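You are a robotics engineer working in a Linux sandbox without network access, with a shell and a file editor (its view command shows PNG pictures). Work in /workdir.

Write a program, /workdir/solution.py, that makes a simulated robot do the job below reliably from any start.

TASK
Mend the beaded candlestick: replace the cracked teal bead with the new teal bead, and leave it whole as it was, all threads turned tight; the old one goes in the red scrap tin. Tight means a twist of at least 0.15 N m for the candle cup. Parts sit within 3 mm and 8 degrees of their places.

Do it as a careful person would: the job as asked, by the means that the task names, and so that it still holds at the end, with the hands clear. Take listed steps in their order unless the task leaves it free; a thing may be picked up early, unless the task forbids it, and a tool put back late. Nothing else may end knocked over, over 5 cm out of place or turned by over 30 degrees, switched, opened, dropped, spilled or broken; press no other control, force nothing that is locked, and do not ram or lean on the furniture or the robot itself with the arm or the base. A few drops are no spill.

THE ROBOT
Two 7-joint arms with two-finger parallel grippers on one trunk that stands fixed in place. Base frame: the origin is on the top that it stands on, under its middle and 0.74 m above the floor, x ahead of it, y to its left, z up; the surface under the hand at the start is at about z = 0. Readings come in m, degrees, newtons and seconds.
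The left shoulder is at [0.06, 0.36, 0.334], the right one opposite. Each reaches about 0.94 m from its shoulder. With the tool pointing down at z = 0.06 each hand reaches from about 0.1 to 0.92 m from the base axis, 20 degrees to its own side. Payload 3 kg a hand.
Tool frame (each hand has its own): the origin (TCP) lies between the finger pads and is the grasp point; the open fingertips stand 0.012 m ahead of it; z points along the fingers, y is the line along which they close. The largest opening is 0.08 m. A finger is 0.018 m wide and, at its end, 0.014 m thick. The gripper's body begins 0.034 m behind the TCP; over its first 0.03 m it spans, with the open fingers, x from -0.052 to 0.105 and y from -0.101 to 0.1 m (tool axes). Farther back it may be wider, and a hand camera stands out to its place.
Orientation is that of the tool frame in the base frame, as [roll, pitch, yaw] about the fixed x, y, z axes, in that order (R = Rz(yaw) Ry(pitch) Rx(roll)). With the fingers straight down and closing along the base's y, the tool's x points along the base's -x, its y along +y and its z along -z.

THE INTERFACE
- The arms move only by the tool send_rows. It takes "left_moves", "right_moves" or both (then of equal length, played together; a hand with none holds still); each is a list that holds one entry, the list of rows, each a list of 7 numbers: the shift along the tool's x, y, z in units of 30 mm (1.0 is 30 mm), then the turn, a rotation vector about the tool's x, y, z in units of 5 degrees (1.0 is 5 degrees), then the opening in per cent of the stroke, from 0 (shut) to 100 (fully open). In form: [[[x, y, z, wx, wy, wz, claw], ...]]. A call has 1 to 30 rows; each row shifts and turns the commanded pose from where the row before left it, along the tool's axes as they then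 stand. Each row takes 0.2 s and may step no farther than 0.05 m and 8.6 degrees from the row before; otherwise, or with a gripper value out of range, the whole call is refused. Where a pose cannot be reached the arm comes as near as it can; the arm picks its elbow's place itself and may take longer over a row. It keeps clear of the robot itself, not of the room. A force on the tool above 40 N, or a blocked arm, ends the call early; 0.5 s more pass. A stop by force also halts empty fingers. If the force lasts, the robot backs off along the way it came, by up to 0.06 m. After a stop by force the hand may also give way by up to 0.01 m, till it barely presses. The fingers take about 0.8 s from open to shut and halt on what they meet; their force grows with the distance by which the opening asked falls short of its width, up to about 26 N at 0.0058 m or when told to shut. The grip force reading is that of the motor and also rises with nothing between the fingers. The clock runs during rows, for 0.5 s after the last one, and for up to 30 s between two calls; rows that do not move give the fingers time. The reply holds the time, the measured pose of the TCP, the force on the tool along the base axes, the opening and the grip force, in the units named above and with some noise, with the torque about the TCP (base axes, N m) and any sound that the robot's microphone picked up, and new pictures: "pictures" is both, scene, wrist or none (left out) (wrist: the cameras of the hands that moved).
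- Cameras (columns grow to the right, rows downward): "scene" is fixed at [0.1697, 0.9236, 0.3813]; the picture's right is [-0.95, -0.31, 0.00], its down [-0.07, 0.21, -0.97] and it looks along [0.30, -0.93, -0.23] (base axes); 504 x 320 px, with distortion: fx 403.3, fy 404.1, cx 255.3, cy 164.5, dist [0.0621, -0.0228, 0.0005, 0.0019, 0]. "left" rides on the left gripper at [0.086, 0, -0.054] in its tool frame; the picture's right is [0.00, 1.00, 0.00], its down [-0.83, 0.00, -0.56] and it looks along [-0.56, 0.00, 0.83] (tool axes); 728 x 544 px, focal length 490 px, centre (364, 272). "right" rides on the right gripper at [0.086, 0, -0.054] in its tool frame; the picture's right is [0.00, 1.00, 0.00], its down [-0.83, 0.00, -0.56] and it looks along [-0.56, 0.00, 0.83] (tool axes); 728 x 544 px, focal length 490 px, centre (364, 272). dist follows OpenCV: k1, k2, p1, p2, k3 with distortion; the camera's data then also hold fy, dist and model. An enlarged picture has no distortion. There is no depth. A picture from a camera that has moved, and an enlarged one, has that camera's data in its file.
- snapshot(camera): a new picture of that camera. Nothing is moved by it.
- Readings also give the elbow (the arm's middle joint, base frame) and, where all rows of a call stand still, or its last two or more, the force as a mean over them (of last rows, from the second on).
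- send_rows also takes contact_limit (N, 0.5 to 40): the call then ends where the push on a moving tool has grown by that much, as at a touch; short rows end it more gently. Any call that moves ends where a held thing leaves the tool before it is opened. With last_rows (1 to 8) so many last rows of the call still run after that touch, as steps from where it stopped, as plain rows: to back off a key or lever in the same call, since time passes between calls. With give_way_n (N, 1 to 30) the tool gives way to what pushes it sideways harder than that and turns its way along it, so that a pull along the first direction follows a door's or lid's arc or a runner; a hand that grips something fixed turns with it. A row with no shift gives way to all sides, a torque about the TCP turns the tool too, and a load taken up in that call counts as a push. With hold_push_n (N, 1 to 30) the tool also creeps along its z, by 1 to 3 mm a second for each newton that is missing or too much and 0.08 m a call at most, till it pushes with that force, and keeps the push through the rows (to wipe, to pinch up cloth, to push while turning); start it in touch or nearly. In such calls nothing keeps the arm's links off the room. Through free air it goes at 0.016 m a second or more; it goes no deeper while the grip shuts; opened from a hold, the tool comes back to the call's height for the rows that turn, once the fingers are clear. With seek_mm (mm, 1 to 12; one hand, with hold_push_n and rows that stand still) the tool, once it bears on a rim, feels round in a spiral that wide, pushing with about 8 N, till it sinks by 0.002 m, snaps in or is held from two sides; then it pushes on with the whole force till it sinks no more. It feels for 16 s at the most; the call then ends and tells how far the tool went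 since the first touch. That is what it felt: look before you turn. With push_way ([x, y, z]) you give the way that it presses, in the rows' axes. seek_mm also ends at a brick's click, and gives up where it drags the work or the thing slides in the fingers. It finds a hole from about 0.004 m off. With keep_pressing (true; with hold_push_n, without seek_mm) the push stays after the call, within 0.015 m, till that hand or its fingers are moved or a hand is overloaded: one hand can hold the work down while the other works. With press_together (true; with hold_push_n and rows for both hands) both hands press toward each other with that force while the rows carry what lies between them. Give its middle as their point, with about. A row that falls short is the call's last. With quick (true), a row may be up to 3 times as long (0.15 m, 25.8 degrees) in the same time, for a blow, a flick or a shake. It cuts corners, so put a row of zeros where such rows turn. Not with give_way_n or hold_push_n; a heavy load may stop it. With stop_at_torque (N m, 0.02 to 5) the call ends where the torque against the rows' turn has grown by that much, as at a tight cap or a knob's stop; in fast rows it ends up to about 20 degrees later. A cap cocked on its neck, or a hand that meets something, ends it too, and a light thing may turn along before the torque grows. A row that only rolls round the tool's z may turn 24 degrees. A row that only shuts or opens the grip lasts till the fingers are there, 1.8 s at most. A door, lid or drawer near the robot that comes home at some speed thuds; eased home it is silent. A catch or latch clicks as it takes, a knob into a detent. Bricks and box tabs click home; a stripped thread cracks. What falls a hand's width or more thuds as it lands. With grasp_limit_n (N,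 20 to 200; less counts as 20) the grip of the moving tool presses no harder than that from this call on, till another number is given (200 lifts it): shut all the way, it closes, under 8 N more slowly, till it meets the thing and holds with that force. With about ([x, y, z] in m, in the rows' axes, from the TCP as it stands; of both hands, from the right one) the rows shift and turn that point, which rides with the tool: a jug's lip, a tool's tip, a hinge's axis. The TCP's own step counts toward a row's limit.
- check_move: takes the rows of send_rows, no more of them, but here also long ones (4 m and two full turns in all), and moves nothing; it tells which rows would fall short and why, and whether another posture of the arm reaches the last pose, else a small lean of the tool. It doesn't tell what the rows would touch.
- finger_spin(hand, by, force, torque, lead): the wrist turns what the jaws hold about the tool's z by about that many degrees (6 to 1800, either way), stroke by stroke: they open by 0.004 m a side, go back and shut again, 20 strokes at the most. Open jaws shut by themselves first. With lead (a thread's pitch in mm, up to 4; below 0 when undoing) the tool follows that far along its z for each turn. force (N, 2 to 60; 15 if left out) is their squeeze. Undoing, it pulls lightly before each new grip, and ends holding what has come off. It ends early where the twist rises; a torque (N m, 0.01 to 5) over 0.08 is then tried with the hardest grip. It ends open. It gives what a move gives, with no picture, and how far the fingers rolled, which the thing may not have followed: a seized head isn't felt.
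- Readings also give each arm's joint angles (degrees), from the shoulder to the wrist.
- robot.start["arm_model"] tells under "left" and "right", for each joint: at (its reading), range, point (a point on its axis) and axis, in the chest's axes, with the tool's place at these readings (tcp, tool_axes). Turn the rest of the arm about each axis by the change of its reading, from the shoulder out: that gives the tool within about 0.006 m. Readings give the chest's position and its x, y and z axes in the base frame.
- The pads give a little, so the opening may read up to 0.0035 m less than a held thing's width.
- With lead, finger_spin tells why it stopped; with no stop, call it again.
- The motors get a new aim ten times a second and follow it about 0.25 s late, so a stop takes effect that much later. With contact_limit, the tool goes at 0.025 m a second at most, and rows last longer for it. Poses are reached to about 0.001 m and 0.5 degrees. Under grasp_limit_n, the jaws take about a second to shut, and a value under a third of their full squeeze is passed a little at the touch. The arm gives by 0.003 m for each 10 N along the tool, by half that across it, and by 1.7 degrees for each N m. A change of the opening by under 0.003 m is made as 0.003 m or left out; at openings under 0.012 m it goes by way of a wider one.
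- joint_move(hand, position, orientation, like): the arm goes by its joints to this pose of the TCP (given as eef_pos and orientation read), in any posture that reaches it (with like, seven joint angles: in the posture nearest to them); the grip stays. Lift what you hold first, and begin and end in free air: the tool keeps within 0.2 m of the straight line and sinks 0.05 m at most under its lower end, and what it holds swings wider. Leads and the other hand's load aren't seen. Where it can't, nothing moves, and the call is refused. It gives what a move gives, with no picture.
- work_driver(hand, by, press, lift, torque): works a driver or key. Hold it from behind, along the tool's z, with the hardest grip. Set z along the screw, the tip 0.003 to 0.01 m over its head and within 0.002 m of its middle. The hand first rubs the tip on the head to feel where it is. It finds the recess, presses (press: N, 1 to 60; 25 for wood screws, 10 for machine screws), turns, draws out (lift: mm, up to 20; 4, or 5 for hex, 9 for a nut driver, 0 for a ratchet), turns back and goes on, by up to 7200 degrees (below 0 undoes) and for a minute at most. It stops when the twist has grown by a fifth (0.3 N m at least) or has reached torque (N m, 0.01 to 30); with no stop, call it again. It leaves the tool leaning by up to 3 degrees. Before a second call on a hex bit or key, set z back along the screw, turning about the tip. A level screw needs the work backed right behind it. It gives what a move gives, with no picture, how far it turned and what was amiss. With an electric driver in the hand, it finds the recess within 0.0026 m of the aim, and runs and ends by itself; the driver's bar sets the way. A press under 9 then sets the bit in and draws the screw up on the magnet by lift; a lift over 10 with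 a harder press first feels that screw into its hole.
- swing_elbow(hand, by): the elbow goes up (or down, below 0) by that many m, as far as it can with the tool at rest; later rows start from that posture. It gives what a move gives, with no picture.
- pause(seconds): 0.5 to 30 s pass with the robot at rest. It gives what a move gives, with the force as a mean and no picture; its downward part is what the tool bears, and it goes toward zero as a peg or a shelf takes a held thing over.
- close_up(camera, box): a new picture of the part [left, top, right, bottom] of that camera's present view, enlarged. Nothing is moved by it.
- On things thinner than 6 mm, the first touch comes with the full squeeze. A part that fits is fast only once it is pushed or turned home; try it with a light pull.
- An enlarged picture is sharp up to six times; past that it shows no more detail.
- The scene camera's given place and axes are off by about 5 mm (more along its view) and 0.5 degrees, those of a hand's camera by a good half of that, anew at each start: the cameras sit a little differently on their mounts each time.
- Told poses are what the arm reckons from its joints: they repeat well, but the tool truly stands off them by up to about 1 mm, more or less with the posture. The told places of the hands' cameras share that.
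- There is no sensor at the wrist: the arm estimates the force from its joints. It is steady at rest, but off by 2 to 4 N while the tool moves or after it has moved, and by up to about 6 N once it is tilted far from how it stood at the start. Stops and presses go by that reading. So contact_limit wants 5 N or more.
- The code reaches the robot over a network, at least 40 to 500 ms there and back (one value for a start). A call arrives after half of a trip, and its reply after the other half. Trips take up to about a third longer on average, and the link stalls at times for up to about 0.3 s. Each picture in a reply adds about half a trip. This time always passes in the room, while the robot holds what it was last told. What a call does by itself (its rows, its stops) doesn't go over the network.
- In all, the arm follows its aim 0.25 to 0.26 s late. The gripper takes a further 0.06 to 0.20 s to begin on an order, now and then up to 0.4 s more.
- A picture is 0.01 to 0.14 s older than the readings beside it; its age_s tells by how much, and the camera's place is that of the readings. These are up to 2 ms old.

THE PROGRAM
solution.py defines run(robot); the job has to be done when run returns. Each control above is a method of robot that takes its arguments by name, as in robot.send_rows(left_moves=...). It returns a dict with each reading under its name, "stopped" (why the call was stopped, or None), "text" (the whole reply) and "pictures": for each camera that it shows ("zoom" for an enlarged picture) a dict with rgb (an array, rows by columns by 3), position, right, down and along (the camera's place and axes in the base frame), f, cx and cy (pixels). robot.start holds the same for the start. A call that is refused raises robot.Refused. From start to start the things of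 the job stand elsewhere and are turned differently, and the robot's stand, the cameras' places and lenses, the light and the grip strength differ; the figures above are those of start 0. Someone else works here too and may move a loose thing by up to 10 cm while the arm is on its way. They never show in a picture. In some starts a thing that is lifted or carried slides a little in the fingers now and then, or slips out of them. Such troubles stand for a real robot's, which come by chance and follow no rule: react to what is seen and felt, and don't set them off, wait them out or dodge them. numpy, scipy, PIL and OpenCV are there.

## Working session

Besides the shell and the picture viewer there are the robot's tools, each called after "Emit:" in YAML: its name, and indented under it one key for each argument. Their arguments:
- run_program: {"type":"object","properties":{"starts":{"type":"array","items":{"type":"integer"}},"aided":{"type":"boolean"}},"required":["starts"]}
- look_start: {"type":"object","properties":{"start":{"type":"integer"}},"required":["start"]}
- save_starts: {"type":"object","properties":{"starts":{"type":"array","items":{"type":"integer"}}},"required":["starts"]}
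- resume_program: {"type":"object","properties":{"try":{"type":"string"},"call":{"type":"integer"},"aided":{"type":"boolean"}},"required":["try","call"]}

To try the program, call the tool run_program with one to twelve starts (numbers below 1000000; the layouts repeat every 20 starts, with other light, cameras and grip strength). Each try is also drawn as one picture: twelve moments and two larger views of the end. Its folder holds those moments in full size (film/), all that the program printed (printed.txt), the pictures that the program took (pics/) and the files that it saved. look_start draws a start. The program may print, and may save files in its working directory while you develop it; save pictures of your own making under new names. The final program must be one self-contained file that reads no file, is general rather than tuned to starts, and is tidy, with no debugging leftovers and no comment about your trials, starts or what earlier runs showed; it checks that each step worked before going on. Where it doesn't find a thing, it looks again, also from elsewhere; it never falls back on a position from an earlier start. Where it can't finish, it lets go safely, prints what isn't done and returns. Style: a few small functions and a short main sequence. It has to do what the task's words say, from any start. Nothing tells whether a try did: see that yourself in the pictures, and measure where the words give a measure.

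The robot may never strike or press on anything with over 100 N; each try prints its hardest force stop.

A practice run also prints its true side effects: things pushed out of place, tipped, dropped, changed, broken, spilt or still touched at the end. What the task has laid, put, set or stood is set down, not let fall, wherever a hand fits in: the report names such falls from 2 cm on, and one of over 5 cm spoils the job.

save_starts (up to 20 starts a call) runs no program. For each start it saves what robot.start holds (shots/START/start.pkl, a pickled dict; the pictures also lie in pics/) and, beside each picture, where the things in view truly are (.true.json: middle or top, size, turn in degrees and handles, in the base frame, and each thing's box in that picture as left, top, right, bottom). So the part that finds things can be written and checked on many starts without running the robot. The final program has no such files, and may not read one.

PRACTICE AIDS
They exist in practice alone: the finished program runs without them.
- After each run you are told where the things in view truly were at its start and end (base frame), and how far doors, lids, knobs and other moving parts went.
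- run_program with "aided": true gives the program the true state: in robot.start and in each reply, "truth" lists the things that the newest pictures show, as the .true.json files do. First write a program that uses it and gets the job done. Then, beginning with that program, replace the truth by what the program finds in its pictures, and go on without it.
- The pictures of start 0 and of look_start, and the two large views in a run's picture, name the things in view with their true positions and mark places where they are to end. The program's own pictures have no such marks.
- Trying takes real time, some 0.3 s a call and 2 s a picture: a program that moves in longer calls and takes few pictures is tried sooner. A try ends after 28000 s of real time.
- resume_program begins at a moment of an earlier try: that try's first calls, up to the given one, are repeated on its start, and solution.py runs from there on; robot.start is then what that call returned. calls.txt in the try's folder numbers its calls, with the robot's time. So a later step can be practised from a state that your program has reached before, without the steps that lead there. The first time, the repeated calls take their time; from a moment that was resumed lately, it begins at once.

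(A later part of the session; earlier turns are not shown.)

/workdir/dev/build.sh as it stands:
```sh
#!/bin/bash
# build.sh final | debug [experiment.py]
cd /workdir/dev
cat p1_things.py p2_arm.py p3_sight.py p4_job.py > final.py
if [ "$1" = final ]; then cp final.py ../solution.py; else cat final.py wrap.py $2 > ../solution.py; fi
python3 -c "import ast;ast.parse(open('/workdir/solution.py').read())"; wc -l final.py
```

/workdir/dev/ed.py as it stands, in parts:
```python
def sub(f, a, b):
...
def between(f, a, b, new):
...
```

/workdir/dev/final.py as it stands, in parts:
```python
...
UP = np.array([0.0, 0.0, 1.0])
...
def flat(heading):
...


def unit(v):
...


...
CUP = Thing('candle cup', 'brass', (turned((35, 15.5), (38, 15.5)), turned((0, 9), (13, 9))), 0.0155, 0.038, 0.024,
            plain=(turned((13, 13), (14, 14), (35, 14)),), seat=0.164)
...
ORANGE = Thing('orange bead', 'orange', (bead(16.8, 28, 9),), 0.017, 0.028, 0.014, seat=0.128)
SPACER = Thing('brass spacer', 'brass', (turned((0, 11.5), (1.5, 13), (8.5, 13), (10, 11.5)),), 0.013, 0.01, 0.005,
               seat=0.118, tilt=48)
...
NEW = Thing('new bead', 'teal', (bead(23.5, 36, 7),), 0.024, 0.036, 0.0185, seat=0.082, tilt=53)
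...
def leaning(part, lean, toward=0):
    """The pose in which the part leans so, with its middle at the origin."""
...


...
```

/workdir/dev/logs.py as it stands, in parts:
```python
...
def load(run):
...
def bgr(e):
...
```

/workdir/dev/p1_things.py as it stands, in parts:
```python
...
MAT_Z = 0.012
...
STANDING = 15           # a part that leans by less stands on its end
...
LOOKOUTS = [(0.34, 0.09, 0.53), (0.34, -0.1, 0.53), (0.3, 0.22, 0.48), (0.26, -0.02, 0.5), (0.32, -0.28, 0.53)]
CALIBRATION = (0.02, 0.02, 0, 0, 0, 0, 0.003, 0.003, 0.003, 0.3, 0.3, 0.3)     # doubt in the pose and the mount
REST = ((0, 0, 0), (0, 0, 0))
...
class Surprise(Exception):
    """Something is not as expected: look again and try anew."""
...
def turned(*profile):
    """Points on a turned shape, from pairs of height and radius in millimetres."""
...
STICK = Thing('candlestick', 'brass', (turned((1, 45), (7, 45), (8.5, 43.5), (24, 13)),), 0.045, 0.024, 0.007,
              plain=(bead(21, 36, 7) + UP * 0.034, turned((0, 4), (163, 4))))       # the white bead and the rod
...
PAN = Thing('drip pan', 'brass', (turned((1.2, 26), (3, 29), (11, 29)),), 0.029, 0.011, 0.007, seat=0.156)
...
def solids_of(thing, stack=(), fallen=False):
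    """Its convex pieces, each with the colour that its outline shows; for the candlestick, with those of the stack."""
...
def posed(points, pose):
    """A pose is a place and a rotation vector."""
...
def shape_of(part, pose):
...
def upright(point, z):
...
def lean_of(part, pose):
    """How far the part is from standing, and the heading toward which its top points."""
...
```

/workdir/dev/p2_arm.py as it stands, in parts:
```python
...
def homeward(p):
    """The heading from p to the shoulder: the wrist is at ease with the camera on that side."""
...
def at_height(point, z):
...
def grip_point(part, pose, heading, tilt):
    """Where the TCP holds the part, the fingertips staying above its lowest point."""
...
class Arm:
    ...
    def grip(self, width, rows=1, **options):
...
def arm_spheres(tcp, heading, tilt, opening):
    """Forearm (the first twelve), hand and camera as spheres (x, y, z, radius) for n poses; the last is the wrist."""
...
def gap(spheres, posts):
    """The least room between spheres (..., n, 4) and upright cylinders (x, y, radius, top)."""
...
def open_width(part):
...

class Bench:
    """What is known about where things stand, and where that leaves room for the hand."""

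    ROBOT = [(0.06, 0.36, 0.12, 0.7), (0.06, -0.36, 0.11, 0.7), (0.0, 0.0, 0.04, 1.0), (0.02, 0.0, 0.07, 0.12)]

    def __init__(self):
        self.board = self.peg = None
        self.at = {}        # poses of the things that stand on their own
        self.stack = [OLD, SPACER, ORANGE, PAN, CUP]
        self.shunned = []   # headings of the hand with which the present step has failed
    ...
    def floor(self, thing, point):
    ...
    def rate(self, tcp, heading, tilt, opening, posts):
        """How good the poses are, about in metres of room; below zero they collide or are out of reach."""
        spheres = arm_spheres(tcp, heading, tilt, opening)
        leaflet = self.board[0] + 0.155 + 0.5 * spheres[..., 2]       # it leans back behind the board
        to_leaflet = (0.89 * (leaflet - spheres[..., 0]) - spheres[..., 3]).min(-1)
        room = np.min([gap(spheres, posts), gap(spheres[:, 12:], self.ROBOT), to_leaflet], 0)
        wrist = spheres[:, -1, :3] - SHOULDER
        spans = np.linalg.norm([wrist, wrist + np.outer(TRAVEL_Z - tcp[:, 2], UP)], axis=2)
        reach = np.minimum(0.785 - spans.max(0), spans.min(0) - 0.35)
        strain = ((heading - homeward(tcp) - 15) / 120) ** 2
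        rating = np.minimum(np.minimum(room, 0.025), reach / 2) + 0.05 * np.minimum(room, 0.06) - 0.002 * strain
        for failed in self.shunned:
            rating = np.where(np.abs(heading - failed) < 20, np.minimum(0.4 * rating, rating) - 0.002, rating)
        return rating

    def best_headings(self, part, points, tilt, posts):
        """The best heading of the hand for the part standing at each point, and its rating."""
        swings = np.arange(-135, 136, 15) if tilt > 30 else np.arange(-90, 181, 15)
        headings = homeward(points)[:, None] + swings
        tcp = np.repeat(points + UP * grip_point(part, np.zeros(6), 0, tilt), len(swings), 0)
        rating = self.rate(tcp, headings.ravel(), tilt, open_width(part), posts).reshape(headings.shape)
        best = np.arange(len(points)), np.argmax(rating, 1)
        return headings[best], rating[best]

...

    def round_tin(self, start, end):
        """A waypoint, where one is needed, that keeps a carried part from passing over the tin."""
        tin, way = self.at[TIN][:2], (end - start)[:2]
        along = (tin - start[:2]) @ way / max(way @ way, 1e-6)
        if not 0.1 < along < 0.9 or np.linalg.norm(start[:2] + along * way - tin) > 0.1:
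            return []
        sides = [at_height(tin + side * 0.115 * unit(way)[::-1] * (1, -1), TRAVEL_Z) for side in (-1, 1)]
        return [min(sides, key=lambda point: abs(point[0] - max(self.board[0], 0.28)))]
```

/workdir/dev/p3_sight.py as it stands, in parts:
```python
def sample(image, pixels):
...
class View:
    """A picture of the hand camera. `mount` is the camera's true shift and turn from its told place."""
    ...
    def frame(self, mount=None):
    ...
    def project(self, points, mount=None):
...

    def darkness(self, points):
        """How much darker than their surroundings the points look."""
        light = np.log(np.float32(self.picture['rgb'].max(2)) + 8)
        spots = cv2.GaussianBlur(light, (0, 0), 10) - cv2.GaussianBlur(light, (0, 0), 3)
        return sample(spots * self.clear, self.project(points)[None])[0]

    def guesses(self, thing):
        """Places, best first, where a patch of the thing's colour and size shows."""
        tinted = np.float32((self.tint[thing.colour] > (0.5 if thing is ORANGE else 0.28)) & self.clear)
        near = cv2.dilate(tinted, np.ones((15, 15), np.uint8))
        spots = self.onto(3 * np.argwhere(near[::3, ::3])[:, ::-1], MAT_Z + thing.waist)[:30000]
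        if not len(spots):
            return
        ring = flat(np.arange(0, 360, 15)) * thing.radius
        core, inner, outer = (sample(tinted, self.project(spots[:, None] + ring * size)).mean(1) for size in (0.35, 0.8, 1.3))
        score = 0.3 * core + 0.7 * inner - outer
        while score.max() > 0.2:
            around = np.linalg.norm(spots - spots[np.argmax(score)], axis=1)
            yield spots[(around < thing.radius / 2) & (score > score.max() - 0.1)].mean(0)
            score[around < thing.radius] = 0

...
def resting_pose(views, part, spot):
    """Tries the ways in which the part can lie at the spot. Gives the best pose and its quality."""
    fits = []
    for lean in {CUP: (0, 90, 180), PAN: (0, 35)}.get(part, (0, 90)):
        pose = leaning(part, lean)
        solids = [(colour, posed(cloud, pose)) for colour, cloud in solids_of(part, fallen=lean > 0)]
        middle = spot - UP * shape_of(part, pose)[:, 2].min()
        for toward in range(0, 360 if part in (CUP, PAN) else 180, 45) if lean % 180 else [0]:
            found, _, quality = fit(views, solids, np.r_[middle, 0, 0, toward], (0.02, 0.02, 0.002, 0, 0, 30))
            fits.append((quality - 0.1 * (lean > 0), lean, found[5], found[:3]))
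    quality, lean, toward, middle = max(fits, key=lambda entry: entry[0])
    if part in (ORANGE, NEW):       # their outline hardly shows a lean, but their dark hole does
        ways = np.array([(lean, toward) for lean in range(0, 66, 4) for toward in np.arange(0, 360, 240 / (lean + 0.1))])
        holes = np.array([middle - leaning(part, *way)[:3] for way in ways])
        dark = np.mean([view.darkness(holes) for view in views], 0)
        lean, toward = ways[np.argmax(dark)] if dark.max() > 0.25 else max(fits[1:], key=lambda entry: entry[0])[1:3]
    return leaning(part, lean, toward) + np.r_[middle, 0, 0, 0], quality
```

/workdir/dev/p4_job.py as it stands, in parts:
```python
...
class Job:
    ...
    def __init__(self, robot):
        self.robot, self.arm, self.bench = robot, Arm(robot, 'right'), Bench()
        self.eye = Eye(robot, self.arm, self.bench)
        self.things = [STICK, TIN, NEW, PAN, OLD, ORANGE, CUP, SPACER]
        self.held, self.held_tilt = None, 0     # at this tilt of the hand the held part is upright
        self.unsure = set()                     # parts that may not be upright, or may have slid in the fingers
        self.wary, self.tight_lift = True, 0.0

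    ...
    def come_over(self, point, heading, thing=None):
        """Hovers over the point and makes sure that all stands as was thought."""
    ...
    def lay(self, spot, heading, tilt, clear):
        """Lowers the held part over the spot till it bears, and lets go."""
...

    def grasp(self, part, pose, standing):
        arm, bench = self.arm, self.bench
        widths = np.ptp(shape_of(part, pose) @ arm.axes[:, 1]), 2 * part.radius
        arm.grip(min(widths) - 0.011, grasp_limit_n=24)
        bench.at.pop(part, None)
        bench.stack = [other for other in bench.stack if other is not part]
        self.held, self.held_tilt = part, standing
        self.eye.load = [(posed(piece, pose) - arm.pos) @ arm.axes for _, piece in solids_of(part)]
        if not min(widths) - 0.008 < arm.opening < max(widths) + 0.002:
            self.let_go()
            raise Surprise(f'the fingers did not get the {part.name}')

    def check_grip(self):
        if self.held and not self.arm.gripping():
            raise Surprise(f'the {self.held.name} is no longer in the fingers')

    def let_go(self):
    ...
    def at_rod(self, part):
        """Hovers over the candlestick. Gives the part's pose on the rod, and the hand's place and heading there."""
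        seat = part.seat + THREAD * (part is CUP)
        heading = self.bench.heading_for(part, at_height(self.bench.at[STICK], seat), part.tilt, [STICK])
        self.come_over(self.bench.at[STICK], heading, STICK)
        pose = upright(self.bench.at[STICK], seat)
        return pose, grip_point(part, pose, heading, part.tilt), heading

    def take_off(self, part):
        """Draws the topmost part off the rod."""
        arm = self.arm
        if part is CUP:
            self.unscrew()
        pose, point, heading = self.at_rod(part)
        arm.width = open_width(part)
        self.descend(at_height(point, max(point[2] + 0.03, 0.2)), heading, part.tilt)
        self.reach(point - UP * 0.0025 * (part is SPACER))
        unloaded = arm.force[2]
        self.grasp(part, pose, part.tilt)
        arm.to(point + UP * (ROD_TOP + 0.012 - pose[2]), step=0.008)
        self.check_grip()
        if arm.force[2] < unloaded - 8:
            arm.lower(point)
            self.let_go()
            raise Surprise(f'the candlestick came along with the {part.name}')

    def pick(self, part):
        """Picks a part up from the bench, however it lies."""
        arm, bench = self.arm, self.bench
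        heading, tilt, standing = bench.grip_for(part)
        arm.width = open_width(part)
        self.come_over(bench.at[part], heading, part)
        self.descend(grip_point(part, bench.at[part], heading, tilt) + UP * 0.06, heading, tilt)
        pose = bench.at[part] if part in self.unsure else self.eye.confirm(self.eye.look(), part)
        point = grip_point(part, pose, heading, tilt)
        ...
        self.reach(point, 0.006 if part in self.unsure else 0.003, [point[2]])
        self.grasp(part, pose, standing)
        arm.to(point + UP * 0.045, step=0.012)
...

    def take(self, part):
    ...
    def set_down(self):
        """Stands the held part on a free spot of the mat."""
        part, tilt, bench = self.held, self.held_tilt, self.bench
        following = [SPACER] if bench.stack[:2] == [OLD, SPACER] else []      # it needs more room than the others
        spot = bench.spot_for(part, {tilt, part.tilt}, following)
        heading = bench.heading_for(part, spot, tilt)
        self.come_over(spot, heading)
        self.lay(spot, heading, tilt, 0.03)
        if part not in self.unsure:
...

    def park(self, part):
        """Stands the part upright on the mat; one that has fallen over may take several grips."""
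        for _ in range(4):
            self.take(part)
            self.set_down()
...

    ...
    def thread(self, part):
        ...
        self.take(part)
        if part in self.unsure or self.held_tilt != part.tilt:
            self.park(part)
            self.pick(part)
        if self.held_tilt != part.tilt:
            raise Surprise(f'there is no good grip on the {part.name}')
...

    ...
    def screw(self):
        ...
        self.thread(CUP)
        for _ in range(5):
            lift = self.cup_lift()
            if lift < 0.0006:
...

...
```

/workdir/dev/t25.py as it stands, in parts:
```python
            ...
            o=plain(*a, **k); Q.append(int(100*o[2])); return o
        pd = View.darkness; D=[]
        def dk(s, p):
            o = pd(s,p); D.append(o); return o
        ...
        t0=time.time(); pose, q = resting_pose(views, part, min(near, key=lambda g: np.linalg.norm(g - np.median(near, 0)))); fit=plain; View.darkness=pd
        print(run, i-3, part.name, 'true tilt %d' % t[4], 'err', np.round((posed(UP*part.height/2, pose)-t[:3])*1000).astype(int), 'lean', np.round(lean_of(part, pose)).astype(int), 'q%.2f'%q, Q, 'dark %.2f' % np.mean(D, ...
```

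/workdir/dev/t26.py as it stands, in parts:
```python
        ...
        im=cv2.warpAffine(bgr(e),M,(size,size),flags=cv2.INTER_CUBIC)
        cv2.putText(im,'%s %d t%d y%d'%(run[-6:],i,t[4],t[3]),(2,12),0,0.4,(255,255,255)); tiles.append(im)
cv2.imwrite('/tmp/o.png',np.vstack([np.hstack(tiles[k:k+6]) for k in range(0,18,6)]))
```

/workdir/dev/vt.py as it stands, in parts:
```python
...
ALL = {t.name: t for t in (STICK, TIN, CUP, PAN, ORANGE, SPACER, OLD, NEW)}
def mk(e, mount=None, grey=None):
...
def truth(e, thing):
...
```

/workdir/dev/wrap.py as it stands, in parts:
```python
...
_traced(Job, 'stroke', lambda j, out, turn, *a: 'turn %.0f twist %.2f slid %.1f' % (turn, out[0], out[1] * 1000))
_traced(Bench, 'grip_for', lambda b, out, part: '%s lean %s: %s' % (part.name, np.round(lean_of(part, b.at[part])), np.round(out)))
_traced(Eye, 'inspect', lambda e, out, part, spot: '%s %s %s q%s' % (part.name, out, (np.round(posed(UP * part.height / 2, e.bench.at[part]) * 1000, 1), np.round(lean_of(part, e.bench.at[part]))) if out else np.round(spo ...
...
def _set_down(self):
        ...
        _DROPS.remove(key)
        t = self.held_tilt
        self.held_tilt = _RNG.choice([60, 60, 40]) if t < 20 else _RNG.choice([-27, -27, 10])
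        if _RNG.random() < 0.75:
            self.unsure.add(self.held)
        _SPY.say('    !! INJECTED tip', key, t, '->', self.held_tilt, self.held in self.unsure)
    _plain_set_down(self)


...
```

View /tmp/o.png

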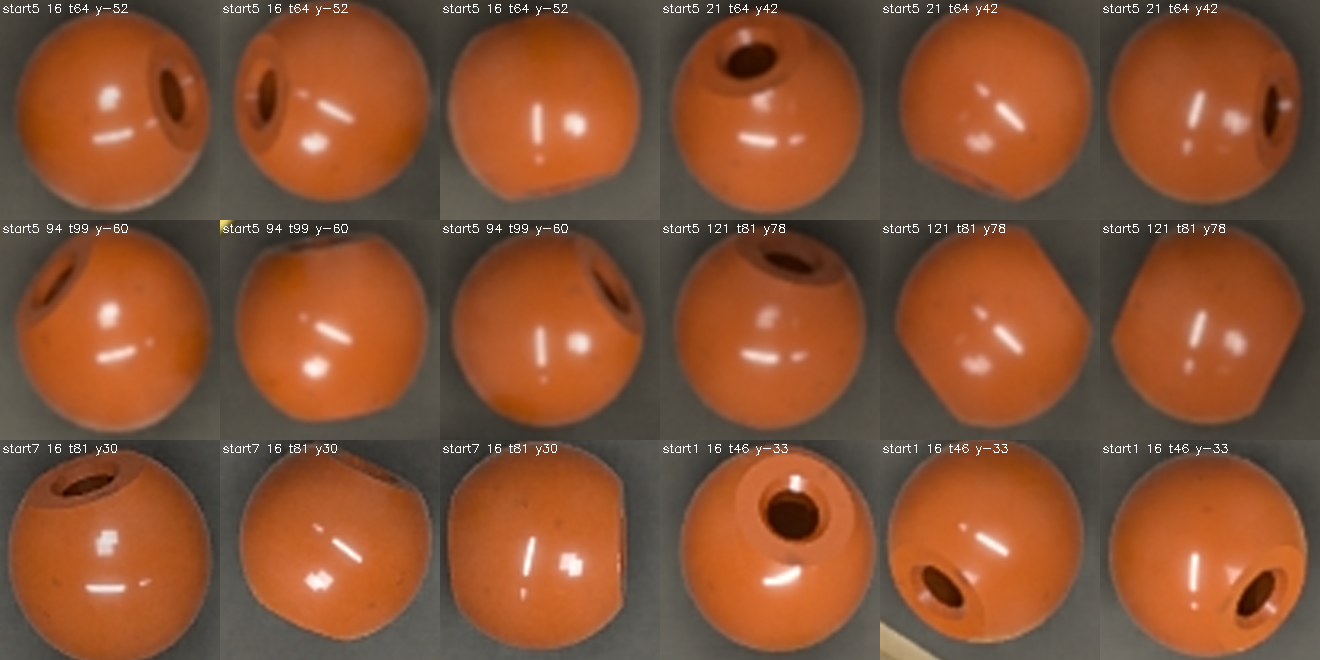

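```bash
cd /workdir/dev; cat ed.py; python3 - <<'E'
from ed import *
s=open('p3_sight.py').read()
a=s.index('    def darkness'); b=s.index('    def guesses')
s=s[:a]+'''    def holes(self, points, normals):
        """How much each point looks like a small dark hole that opens toward the camera."""
        light = np.log(np.float32(self.picture['rgb'].max(2)) + 8)
        dark = cv2.morphologyEx(light, cv2.MORPH_BLACKHAT, np.ones((21, 21), np.uint8))
        facing = (unit(self.frame()[0] - points) * normals).sum(1) > 0.2
        return facing * sample(cv2.GaussianBlur(dark, (0, 0), 2) * self.clear, self.project(points)[None])[0]

'''+s[b:]
a=s.index('    if part in (ORANGE, NEW):'); b=s.index('    return leaning(part, lean, toward) + np.r_[middle')
s=s[:a]+'''    if part in (ORANGE, NEW):       # their outline hardly shows a lean, but their dark hole does
        ways = np.array([(lean, toward) for lean in range(0, 91, 3) for toward in np.arange(0, 360, 200 / (lean + 0.1))])
        axes = flat(ways[:, 1]) * np.sin(np.radians(ways[:, :1])) + UP * np.cos(np.radians(ways[:, :1]))
        dark = sum(view.holes(middle + end * (part.height / 2 - 0.002), end) for view in views for end in (axes, -axes))
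        lean, toward = ways[np.argmax(dark)]
'''+s[b:]
open('p3_sight.py','w').write(s)
s=open('t25.py').read()
s=s.replace('pd = View.darkness','pd = View.holes').replace('def dk(s, p):','def dk(s, p, n):').replace('pd(s,p)','pd(s,p,n)').replace('View.darkness','View.holes').replace("np.mean(D,0).max()","np.sum(D,0).max()").replace("'true tilt %d' % t[4]","'true tilt %d yaw %d' % (t[4], t[3])")
open('t25.py','w').write(s)
E
python3 t25.py '027_*' '028_*' | grep -i "orange\|new b" | cut -c1-150
```

```text
def sub(f, a, b):
    s = open(f).read(); assert s.count(a) == 1, (f, a, s.count(a)); open(f, 'w').write(s.replace(a, b))
def between(f, a, b, new):
    s = open(f).read(); i = s.index(a); j = s.index(b, i + 1) if b else len(s); open(f, 'w').write(s[:i] + new + s[j:])
027_start1 36 orange bead true tilt 0 yaw -128 err [0 0 0] lean [   3 -166] q1.00 [] dark 4.30 0.4s
027_start4 28 orange bead true tilt 0 yaw -46 err [0 1 0] lean [   3 -166] q0.98 [] dark 4.37 0.4s
027_start5 47 new bead not there
028_start0 49 orange bead true tilt 64 yaw 13 err [ 0 -1  0] lean [  63 -110] q0.90 [] dark 1.72 0.3s
028_start0 54 orange bead true tilt 0 yaw 171 err [ 0 -1  1] lean [  6 -98] q1.00 [] dark 4.25 0.5s
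028_start1 16 orange bead true tilt 46 yaw -33 err [0 1 0] lean [ 45 151] q1.00 [] dark 2.93 0.3s
028_start1 21 orange bead true tilt 0 yaw 133 err [ 0  1 -1] lean [  6 -98] q1.00 [] dark 4.16 0.3s
028_start2 41 new bead true tilt 0 yaw -90 err [0 1 0] lean [   3 -166] q1.00 [] dark 4.86 0.5s
028_start2 46 new bead true tilt 0 yaw -132 err [0 2 0] lean [   3 -166] q1.00 [] dark 4.96 0.8s
028_start5 16 orange bead true tilt 64 yaw -52 err [ 1  0 -1] lean [ 69 110] q0.93 [] dark 1.18 0.3s
028_start5 21 orange bead true tilt 64 yaw 42 err [ 1  0 -1] lean [  69 -157] q0.90 [] dark 1.66 0.3s
028_start5 26 orange bead true tilt 64 yaw 47 err [ 1  0 -1] lean [  69 -155] q0.90 [] dark 1.79 0.3s
028_start5 31 orange bead true tilt 64 yaw 53 err [ 0  0 -1] lean [  69 -146] q0.89 [] dark 1.61 0.5s
028_start5 37 orange bead true tilt 64 yaw 58 err [ 1  0 -1] lean [  69 -140] q0.90 [] dark 1.68 0.5s
028_start5 42 orange bead true tilt 64 yaw 62 err [ 1  0 -1] lean [  66 -136] q0.88 [] dark 1.65 0.5s
028_start5 47 orange bead true tilt 63 yaw -100 err [ 1 -1 -1] lean [66 54] q0.86 [] dark 1.06 0.6s
028_start5 52 orange bead true tilt 64 yaw 34 err [ 1  0 -1] lean [  69 -169] q0.90 [] dark 1.59 0.3s
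028_start5 58 orange bead true tilt 64 yaw 40 err [ 1 -1 -1] lean [  69 -160] q0.90 [] dark 1.56 0.3s
028_start5 63 orange bead true tilt 64 yaw 45 err [ 1  0 -1] lean [  69 -155] q0.89 [] dark 1.66 0.3s
028_start5 68 orange bead true tilt 64 yaw 49 err [ 1  0 -1] lean [  69 -149] q0.89 [] dark 1.74 0.3s
028_start5 73 orange bead true tilt 64 yaw 55 err [ 1  0 -1] lean [  69 -143] q0.90 [] dark 1.72 0.4s
028_start5 79 orange bead true tilt 64 yaw 61 err [ 1  0 -1] lean [  69 -137] q0.87 [] dark 1.63 0.3s
028_start5 84 orange bead true tilt 63 yaw -82 err [ 0  0 -1] lean [63 44] q0.86 [] dark 0.99 0.3s
028_start5 89 orange bead true tilt 117 yaw -126 err [ 0  0 -1] lean [ 66 127] q0.87 [] dark 1.15 0.3s
028_start5 94 orange bead true tilt 99 yaw -60 err [0 0 0] lean [  84 -151] q0.89 [] dark 0.51 0.4s
028_start5 100 orange bead true tilt 99 yaw -127 err [ 1  0 -1] lean [ 90 146] q0.86 [] dark 0.35 0.3s
028_start5 105 orange bead true tilt 117 yaw 42 err [ 1 -1 -1] lean [ 66 -73] q0.90 [] dark 1.25 0.3s
028_start5 110 orange bead true tilt 85 yaw 142 err [ 1  0 -1] lean [42 52] q0.91 [] dark 0.62 0.3s
028_start5 115 orange bead true tilt 81 yaw 74 err [ 1  0 -1] lean [ 87 -13] q0.85 [] dark 0.50 0.3s
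028_start5 121 orange bead true tilt 81 yaw 78 err [ 0  0 -1] lean [87 -9] q0.84 [] dark 0.46 0.2s
028_start5 126 orange bead true tilt 81 yaw 82 err [ 1 -1 -1] lean [87 -6] q0.84 [] dark 0.55 0.3s
028_start5 131 orange bead true tilt 81 yaw 85 err [ 1  0 -1] lean [87 -2] q0.84 [] dark 0.59 0.4s
028_start5 136 orange bead true tilt 81 yaw 89 err [ 0  0 -1] lean [87  2] q0.83 [] dark 0.58 0.3s
028_start5 142 orange bead true tilt 81 yaw 93 err [ 1  0 -1] lean [87  2] q0.83 [] dark 0.52 0.3s
028_start5 147 orange bead true tilt 81 yaw 97 err [ 0  0 -1] lean [87 11] q0.85 [] dark 0.56 0.4s
028_start5 152 orange bead true tilt 81 yaw 101 err [ 0  0 -1] lean [87  9] q0.87 [] dark 0.52 0.4s
028_start5 157 orange bead true tilt 81 yaw 104 err [ 1  0 -1] lean [87 16] q0.86 [] dark 0.52 0.3s
028_start5 163 orange bead true tilt 81 yaw 108 err [ 0  0 -1] lean [87 21] q0.86 [] dark 0.51 0.3s
028_start5 168 orange bead true tilt 81 yaw 112 err [ 1  0 -1] lean [90 24] q0.89 [] dark 0.55 0.4s
028_start5 173 orange bead true tilt 81 yaw 117 err [ 1  0 -1] lean [90 31] q0.87 [] dark 0.46 0.4s
028_start5 178 orange bead true tilt 81 yaw 121 err [ 1  0 -1] lean [  90 -147] q0.87 [] dark 0.44 0.4s
028_start7 16 orange bead true tilt 81 yaw 30 err [2 0 0] lean [  90 -167] q0.88 [] dark 0.44 0.3s
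028_start7 21 orange bead true tilt 81 yaw -24 err [2 0 0] lean [   3 -166] q0.87 [] dark 0.44 0.3s
028_start7 26 orange bead true tilt 0 yaw 178 err [2 0 1] lean [  6 -32] q1.00 [] dark 5.90 0.3s
028_start7 42 new bead true tilt 0 yaw -4 err [1 0 0] lean [0 0] q1.00 [] dark 4.90 1.1s
028_start7 47 orange bead true tilt 0 yaw 178 err [1 0 0] lean [  6 -65] q1.00 [] dark 4.32 0.3s
028_start7 57 new bead true tilt 0 yaw 20 err [ 1 -1  0] lean [   3 -166] q1.00 [] dark 5.14 0.5s
028_start7 82 orange bead true tilt 0 yaw -178 err [2 0 0] lean [  6 -65] q1.00 [] dark 4.44 0.3s
```

```bash
cd /workdir/dev; python3 - <<'E'
from ed import *
between('p3_sight.py','    def holes','    def guesses','''    def holes(self, points, normals):
        """How much each of these points on a bead looks like a small dark hole that opens toward the camera."""
        light, pixels = np.log(np.float32(self.picture['rgb'].max(2)) + 8), self.project(points)[None]
        light = np.minimum(light, np.median(sample(light, pixels)))     # without the highlights
        dark = cv2.GaussianBlur(cv2.morphologyEx(light, cv2.MORPH_BLACKHAT, np.ones((21, 21), np.uint8)), (0, 0), 2)
        return sample(dark * self.clear, pixels)[0] * ((unit(self.frame()[0] - points) * normals).sum(1) > 0.2)

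''')
E
python3 t25.py '027_*' '028_*' | grep -i "orange\|new b" | awk '{print $1,$2,$3,$7,$9}' > /tmp/a; python3 t25.py '027_*' '028_*' | grep -i "orange\|new b" | sed -E 's/ bead true tilt/ /; s/err \[[^]]*\]//; s/\[\] //; s/ [0-9.]+s$//; s/02._start//' | paste - - | column -t -s$'\t'
```

```text
bash: column: command not found
```

```bash
cd /workdir/dev; python3 t25.py '027_*' '028_*' | grep -i "orange\|new b" | sed -E 's/ bead true tilt/ /; s/err \[[^]]*\]//; s/\[\] //; s/ [0-9.]+s$//; s/02._start//; s/ q[0-9.]+//; s/ +/ /g' | paste - - -
```

```text
1 36 orange 0 yaw -128 lean [ 3 -166] dark 3.97	4 28 orange 0 yaw -46 lean [ 3 -166] dark 4.02	5 47 new bead not there
0 49 orange 64 yaw 13 lean [ 63 -110] dark 1.71	0 54 orange 0 yaw 171 lean [ 6 -98] dark 3.90	1 16 orange 46 yaw -33 lean [ 45 155] dark 2.76
1 21 orange 0 yaw 133 lean [ 6 -98] dark 3.83	2 41 new 0 yaw -90 lean [ 3 -102] dark 4.40	2 46 new 0 yaw -132 lean [ 3 -166] dark 4.49
5 16 orange 64 yaw -52 lean [ 69 110] dark 1.17	5 21 orange 64 yaw 42 lean [ 69 -157] dark 1.63	5 26 orange 64 yaw 47 lean [ 69 -155] dark 1.77
5 31 orange 64 yaw 53 lean [ 69 -146] dark 1.59	5 37 orange 64 yaw 58 lean [ 66 -142] dark 1.67	5 42 orange 64 yaw 62 lean [ 66 -136] dark 1.64
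5 47 orange 63 yaw -100 lean [66 54] dark 1.06	5 52 orange 64 yaw 34 lean [ 69 -169] dark 1.54	5 58 orange 64 yaw 40 lean [ 69 -160] dark 1.53
5 63 orange 64 yaw 45 lean [ 69 -157] dark 1.64	5 68 orange 64 yaw 49 lean [ 69 -149] dark 1.71	5 73 orange 64 yaw 55 lean [ 69 -146] dark 1.71
5 79 orange 64 yaw 61 lean [ 69 -137] dark 1.63	5 84 orange 63 yaw -82 lean [63 44] dark 0.99	5 89 orange 117 yaw -126 lean [ 69 130] dark 1.11
5 94 orange 99 yaw -60 lean [ 84 -151] dark 0.51	5 100 orange 99 yaw -127 lean [ 90 146] dark 0.35	5 105 orange 117 yaw 42 lean [ 66 -73] dark 1.25
5 110 orange 85 yaw 142 lean [54 26] dark 0.36	5 115 orange 81 yaw 74 lean [ 87 -13] dark 0.50	5 121 orange 81 yaw 78 lean [87 -9] dark 0.46
5 126 orange 81 yaw 82 lean [87 -6] dark 0.55	5 131 orange 81 yaw 85 lean [87 -2] dark 0.59	5 136 orange 81 yaw 89 lean [87 2] dark 0.58
5 142 orange 81 yaw 93 lean [87 2] dark 0.52	5 147 orange 81 yaw 97 lean [87 11] dark 0.56	5 152 orange 81 yaw 101 lean [87 9] dark 0.52
5 157 orange 81 yaw 104 lean [87 16] dark 0.52	5 163 orange 81 yaw 108 lean [87 21] dark 0.51	5 168 orange 81 yaw 112 lean [90 24] dark 0.55
5 173 orange 81 yaw 117 lean [90 31] dark 0.46	5 178 orange 81 yaw 121 lean [ 90 -147] dark 0.44	7 16 orange 81 yaw 30 lean [ 90 -167] dark 0.44
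7 21 orange 81 yaw -24 lean [ 78 -158] dark 0.10	7 26 orange 0 yaw 178 lean [ 6 -32] dark 5.50	7 42 new 0 yaw -4 lean [0 0] dark 4.47
7 47 orange 0 yaw 178 lean [ 6 -65] dark 3.86	7 57 new 0 yaw 20 lean [ 3 -166] dark 4.66	7 82 orange 0 yaw -178 lean [ 6 -65] dark 3.90
```

```bash
cd /workdir/dev; python3 t25.py '027_*' '028_*' | grep -i "pan" | cut -c1-150; cat > t27.py <<'E'
from vt import *
tiles=[]
for a in sys.argv[2:]:
    run,i=a.split(':'); i=int(i); L=load(run); part=[p for n,p in ALL.items() if sys.argv[1] in n][0]
    for e in L[i:i+3]:
        t=truth(L[i+2],part); v=mk(e); c=v.project(t[:3]); size=220; z=0.055/max(part.radius,0.02)
        M=np.float32([[z,0,size/2-z*c[0]],[0,z,size/2-z*c[1]]])
        im=cv2.warpAffine(bgr(e),M,(size,size),flags=cv2.INTER_CUBIC)
        cv2.putText(im,'%s %d t%d y%d'%(run[-6:],i,t[4],t[3]),(2,12),0,0.4,(255,255,255)); tiles.append(im)
while len(tiles)%6: tiles.append(tiles[0]*0)
cv2.imwrite('/tmp/o.png',np.vstack([np.hstack(tiles[k:k+6]) for k in range(0,len(tiles),6)]))
E
```

```text
027_start1 48 drip pan true tilt 12 yaw -133 err [ 0  2 -3] lean [0 0] q0.77 []  0.9s
027_start5 15 drip pan true tilt 0 yaw -20 err [ 0  0 -2] lean [0 0] q0.70 []  0.6s
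028_start2 15 drip pan true tilt 180 yaw 73 err [ 0  1 -3] lean [0 0] q0.90 []  0.7s
028_start2 20 drip pan true tilt 180 yaw -12 err [ 0  2 -3] lean [0 0] q0.97 []  0.7s
028_start2 66 drip pan true tilt 180 yaw -22 err [ 0  1 -3] lean [0 0] q0.98 []  1.1s
028_start2 74 drip pan true tilt 180 yaw -17 err [ 0  2 -3] lean [0 0] q0.99 []  0.6s
028_start2 82 drip pan true tilt 180 yaw -5 err [-1  2 -3] lean [0 0] q0.94 []  1.1s
028_start2 90 drip pan true tilt 180 yaw -15 err [ 0  1 -3] lean [0 0] q0.98 []  0.8s
028_start2 98 drip pan true tilt 180 yaw 5 err [ 0  2 -3] lean [0 0] q0.98 []  1.1s
028_start2 106 drip pan true tilt 180 yaw -5 err [ 0  2 -3] lean [0 0] q0.95 []  0.9s
028_start2 114 drip pan true tilt 180 yaw 51 err [ 0  1 -3] lean [0 0] q0.95 []  0.6s
```

```bash
cd /workdir/dev; python3 t27.py pan 027_start1:48 027_start5:15 028_start2:15 028_start2:20
```

```text
(no output)
```

View /tmp/o.png

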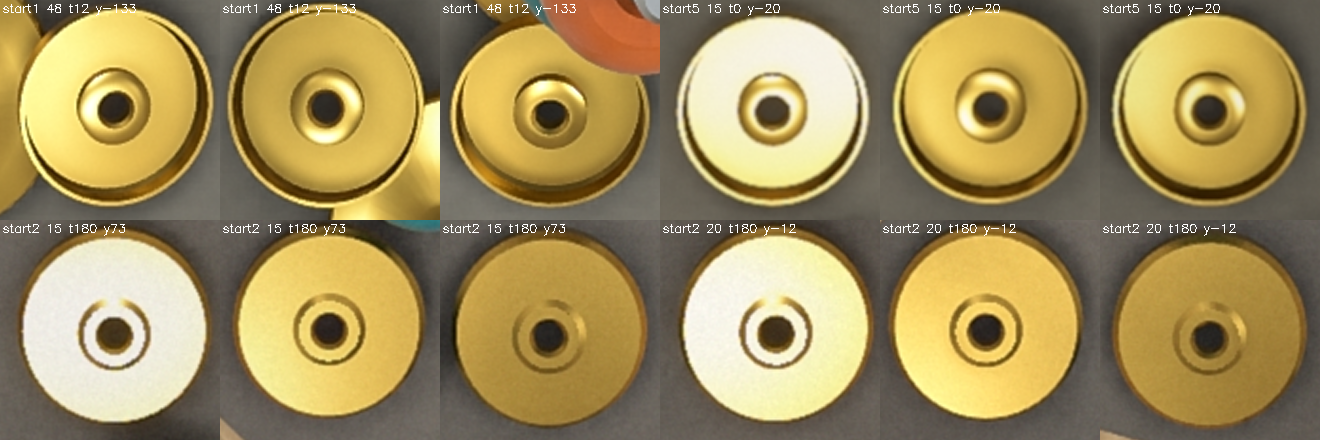

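```bash
cd /workdir/dev; mkdir -p old2; cp p[1-4]_*.py wrap.py old2/; python3 - <<'E'
from ed import *
f='p2_arm.py'
sub(f,'''        strain = ((heading - homeward(tcp) - 15) / 120) ** 2
        rating = np.minimum(np.minimum(room, 0.025), reach / 2) + 0.05 * np.minimum(room, 0.06) - 0.002 * strain
''','''        swing, (lowest, highest) = heading - homeward(tcp), (-137, 137) if tilt > 30 else (-97, 200)
        strain = ((swing - 15) / 120) ** 2 + 100 * ((swing < lowest) | (swing > highest))
        rating = np.minimum(np.minimum(room, 0.025), reach / 2) + 0.05 * np.minimum(room, 0.06) - 0.002 * strain
''')
between(f,'    def best_headings','    def round_tin','''    def best_headings(self, part, points, grips, posts):
        """The best heading of the hand for the part at each point, and its rating. Grips are pairs of turn and tilt."""
        headings, ratings = homeward(points)[:, None] + SWINGS, []
        for turn, tilt in grips:
            height = min(grip_point(part, np.zeros(6), 0, tilt)[2], part.radius + 0.003)
            tcp = np.repeat(points + UP * height, len(SWINGS), 0)
            ratings.append(self.rate(tcp, headings.ravel() + turn, tilt, open_width(part), posts))
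        rating = np.min(ratings, 0).reshape(headings.shape)
        best = np.arange(len(points)), np.argmax(rating, 1)
        return headings[best], rating[best]

    def heading_for(self, part, point, grips, without=()):
        return self.best_headings(part, point[None, :3], grips, self.posts([part, *without]))[0][0]

    def grip_for(self, part):
        """Heading and tilt of the hand for picking up the part, and the grips for setting it down again."""
        pose, posts, options = self.at[part], self.posts([part]), []
        if self.floor(part, pose) < MAT_Z:
            posts += [(*point[:2], 0.01, MAT_Z) for point in self.grid(0.015, 0.008)[0] if np.linalg.norm(point - pose[:3]) < 0.15]
        lean, toward = lean_of(part, pose)
        headings = homeward(pose) + (toward - homeward(pose)) % 15 + SWINGS
        for tilt in (part.tilt, 0, 25, -15, -25, 50):
            points = np.array([grip_point(part, pose, heading, tilt) for heading in headings])
            for heading, rating in zip(headings, self.rate(points, headings, tilt, open_width(part), posts)):
                cost, grips = righting(part, lean, toward - heading, tilt)
                options.append((min(rating, 0.008) + 0.01 * rating - 2e-5 * cost, heading, tilt, grips))
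        return max(options)[1:]

    def spot_for(self, part, grips, following=()):
        """A free spot on the mat for these grips; it leaves room for the new bead and for the parts that follow."""
        posts, hands = self.posts([part, *following]), []
        grid, to_edge = self.grid(0.015, 0.035)

        def hand_at(item, spot):
            others = [post for post in posts if np.hypot(*(post[:2] - spot[:2])) > 0.005]
            heading = self.best_headings(item, spot[None], [(0, item.tilt)], others)[0][0]
            point = grip_point(item, upright(spot, spot[2]), heading, item.tilt)
            return arm_spheres(point[None], heading, item.tilt, open_width(item))[0]

        if NEW in self.at:
            hands.append(hand_at(NEW, self.at[NEW][:3]))
        for item in [*following, part]:
            room = gap(np.c_[grid, np.full(len(grid), item.radius)][:, None], posts) - 0.008
            room = np.minimum(room, to_edge - 0.005 - item.radius)
            for hand in hands:
                room = np.minimum(room, [gap(hand, [(*s[:2], item.radius, MAT_Z + item.height)]) - 0.005 for s in grid])
            free = room > min(0, room.max() - 0.005)
            spots, rating = grid[free], room[free] + 0.005
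            for needed in (grips if item is part else [(0, 0)], [(0, item.tilt)]):
                rating = np.minimum(rating, self.best_headings(item, spots, needed, posts)[1])
            spot = spots[np.argmax(rating - 0.01 * np.linalg.norm(spots - self.at[STICK][:3], axis=1))]
            hands.append(hand_at(item, spot))
            posts.append((*spot[:2], item.radius, MAT_Z + item.height))
        return spot

''')
sub(f,'''class Bench:
''','''def righting(part, lean, askew, tilt):
    """What a grip is worth on a part that leans `askew` of the hand's heading: a cost, and the grips that follow it.

    A standing part is best held with the tilt that the rod asks for. A fallen one is stood up by tilting the hand,
    one on its head in two goes. If the hand cannot tilt so far, the part is only moved and gripped anew.
    """
    if lean < STANDING:
        return 20 * (tilt != part.tilt) + abs(tilt - part.tilt) / 10, [(0, tilt)]
    tilts, ahead = np.arange(-27, 61), flat(askew)[0]
    left = np.degrees(np.arccos(np.clip(flat(tilts - tilt) @ (flat(lean) * (1, ahead, 0)), -1, 1)))
    if left.min() < (100 if lean > 135 else 18):
        return left.min() % 90 + abs(tilt) / 10, [(0, tilts[np.argmin(left)])]
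    turn = (askew + 90) % 180 - 90
    return 300 + abs(turn) + abs(tilt), [(0, tilt), (turn * (lean < 135), -25 if ahead > 0 or lean > 135 else 50)]


class Bench:
''')
f='p1_things.py'
sub(f,"CALIBRATION =","SWINGS = np.arange(-135, 196, 15)      # headings of the hand, counted from the way to the shoulder\nCALIBRATION =")
f='p3_sight.py'
sub(f,"PAN: (0, 35)}","PAN: (0, 35, 90)}")
sub(f,"these points on a bead looks like a small dark hole that opens","these points on a part looks like a narrow dark hollow that opens")
sub(f,"    def holes(","    def hollows(")
sub(f,"view.holes(","view.hollows(")
sub(f,'''        lean, toward = ways[np.argmax(dark)]
''','''        lean, toward = ways[np.argmax(dark)]
    if part is PAN and lean == 0:       # the right way up, it shows the dark inside of its wall
        rings = turned((0, 15), (0, 21), (0, 27))
        lean = 180 * (sum(view.hollows(middle + rings, -unit(rings))[-90:].sum() for view in views) < 10)
''')
f='p4_job.py'
sub(f,"self.held, self.held_tilt = None, 0     # at this tilt of the hand the held part is upright","self.held, self.grips = None, []        # the first grip sets the held part down as it should stand")
between(f,'    def grasp(','    def check_grip','''    def grasp(self, part, pose, grips):
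        arm, bench = self.arm, self.bench
        bench.at.pop(part, None)
        bench.stack = [other for other in bench.stack if other is not part]
        self.held, self.grips = part, grips
        self.eye.load = [(posed(piece, pose) - arm.pos) @ arm.axes for _, piece in solids_of(part)]
        widths = np.ptp(shape_of(part, pose) @ arm.axes[:, 1]), 2 * part.radius
        arm.grip(min(widths) - 0.011, grasp_limit_n=24)
        if not min(widths) - 0.008 < arm.opening < max(widths) + 0.002:
            self.let_go()
            raise Surprise(f'the fingers did not get the {part.name}')

''')
sub(f,"at_height(self.bench.at[STICK], seat), part.tilt, [STICK])","at_height(self.bench.at[STICK], seat), [(0, part.tilt)], [STICK])")
sub(f,"self.grasp(part, pose, part.tilt)","self.grasp(part, pose, [(0, part.tilt)])")
sub(f,"heading, tilt, standing = bench.grip_for(part)","heading, tilt, grips = bench.grip_for(part)")
sub(f,"self.grasp(part, pose, standing)","self.grasp(part, pose, grips)")
sub(f,"part, tilt, bench = self.held, self.held_tilt, self.bench","part, bench = self.held, self.bench")
sub(f,'''        spot = bench.spot_for(part, {tilt, part.tilt}, following)
        heading = bench.heading_for(part, spot, tilt)
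        self.come_over(spot, heading)
        self.lay(spot, heading, tilt, 0.03)''','''        spot = bench.spot_for(part, self.grips, following)
        heading = bench.heading_for(part, spot, self.grips)
        self.come_over(spot, heading)
        self.lay(spot, heading, self.grips[0][1], 0.03)''')
sub(f,"for _ in range(4):\n            self.take(part)","for _ in range(5):\n            self.take(part)")
sub(f,"if part in self.unsure or self.held_tilt != part.tilt:","if part in self.unsure or self.grips != [(0, part.tilt)]:")
sub(f,"        if self.held_tilt != part.tilt:","        if self.grips != [(0, part.tilt)]:")
f='wrap.py'
sub(f,"np.round(lean_of(part, b.at[part])), np.round(out)))","np.round(lean_of(part, b.at[part])), np.round(np.r_[out[:2], np.ravel(out[2])])))")
between(f,"        t = self.held_tilt\n","        if _RNG.random() < 0.75","""        t = self.grips[0][1]
        self.grips = [(0, _RNG.choice([60, 60, 50]) if t < 20 else _RNG.choice([-27, -27, 10]))]
""")
sub(f,"self.held_tilt, self.held in","self.grips, self.held in")
s=open('t25.py').read().replace('View.holes','View.hollows').replace("np.sum(D,0).max() if D else ''","(np.sum(D,0).max() if part is not PAN else np.sum(D,0)[-90:].sum()) if D else ''")
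open('t25.py','w').write(s)
E
./build.sh debug; python3 t25.py '027_*' '028_*' | grep -i "pan" | cut -c1-150
```

```text
1084 final.py
027_start1 48 drip pan true tilt 12 yaw -133 err [ 0  2 -3] lean [0 0] q0.77 [] dark 39.56 1.5s
027_start5 15 drip pan true tilt 0 yaw -20 err [ 0  0 -2] lean [0 0] q0.70 [] dark 69.09 1.5s
028_start2 15 drip pan true tilt 180 yaw 73 err [ 0  1 -3] lean [180  -6] q0.90 [] dark 0.87 1.6s
028_start2 20 drip pan true tilt 180 yaw -12 err [ 0  2 -3] lean [180   0] q0.97 [] dark 0.74 2.4s
028_start2 66 drip pan true tilt 180 yaw -22 err [ 0  1 -3] lean [180   0] q0.98 [] dark 0.60 2.1s
028_start2 74 drip pan true tilt 180 yaw -17 err [ 0  2 -3] lean [180   0] q0.99 [] dark 0.62 1.7s
028_start2 82 drip pan true tilt 180 yaw -5 err [-1  2 -3] lean [180   0] q0.94 [] dark 0.59 2.0s
028_start2 90 drip pan true tilt 180 yaw -15 err [ 0  1 -3] lean [180 171] q0.98 [] dark 0.57 1.5s
028_start2 98 drip pan true tilt 180 yaw 5 err [ 0  2 -3] lean [180 158] q0.98 [] dark 0.66 1.7s
028_start2 106 drip pan true tilt 180 yaw -5 err [ 0  2 -3] lean [180 171] q0.95 [] dark 0.57 1.9s
028_start2 114 drip pan true tilt 180 yaw 51 err [ 0  1 -3] lean [180  -7] q0.95 [] dark 0.54 1.9s
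```

```bash
cd /workdir/dev; cat > x7.py <<'E'


def _PLAN(rng):
    import os
    n = int(os.getcwd().split('start')[-1])
    if n == 2:
        return [(PAN.name, 'off')]
    more = [(ORANGE.name, 'tip'), (PAN.name, 'off'), (SPACER.name, 'tip'), (PAN.name, 'on'), (ORANGE.name, 'tip')]
    return [(CUP.name, ['tip', 'off', 'on'][n % 3]), more[n % 5]]
E
./build.sh debug x7.py
```

```text
1084 final.py
```

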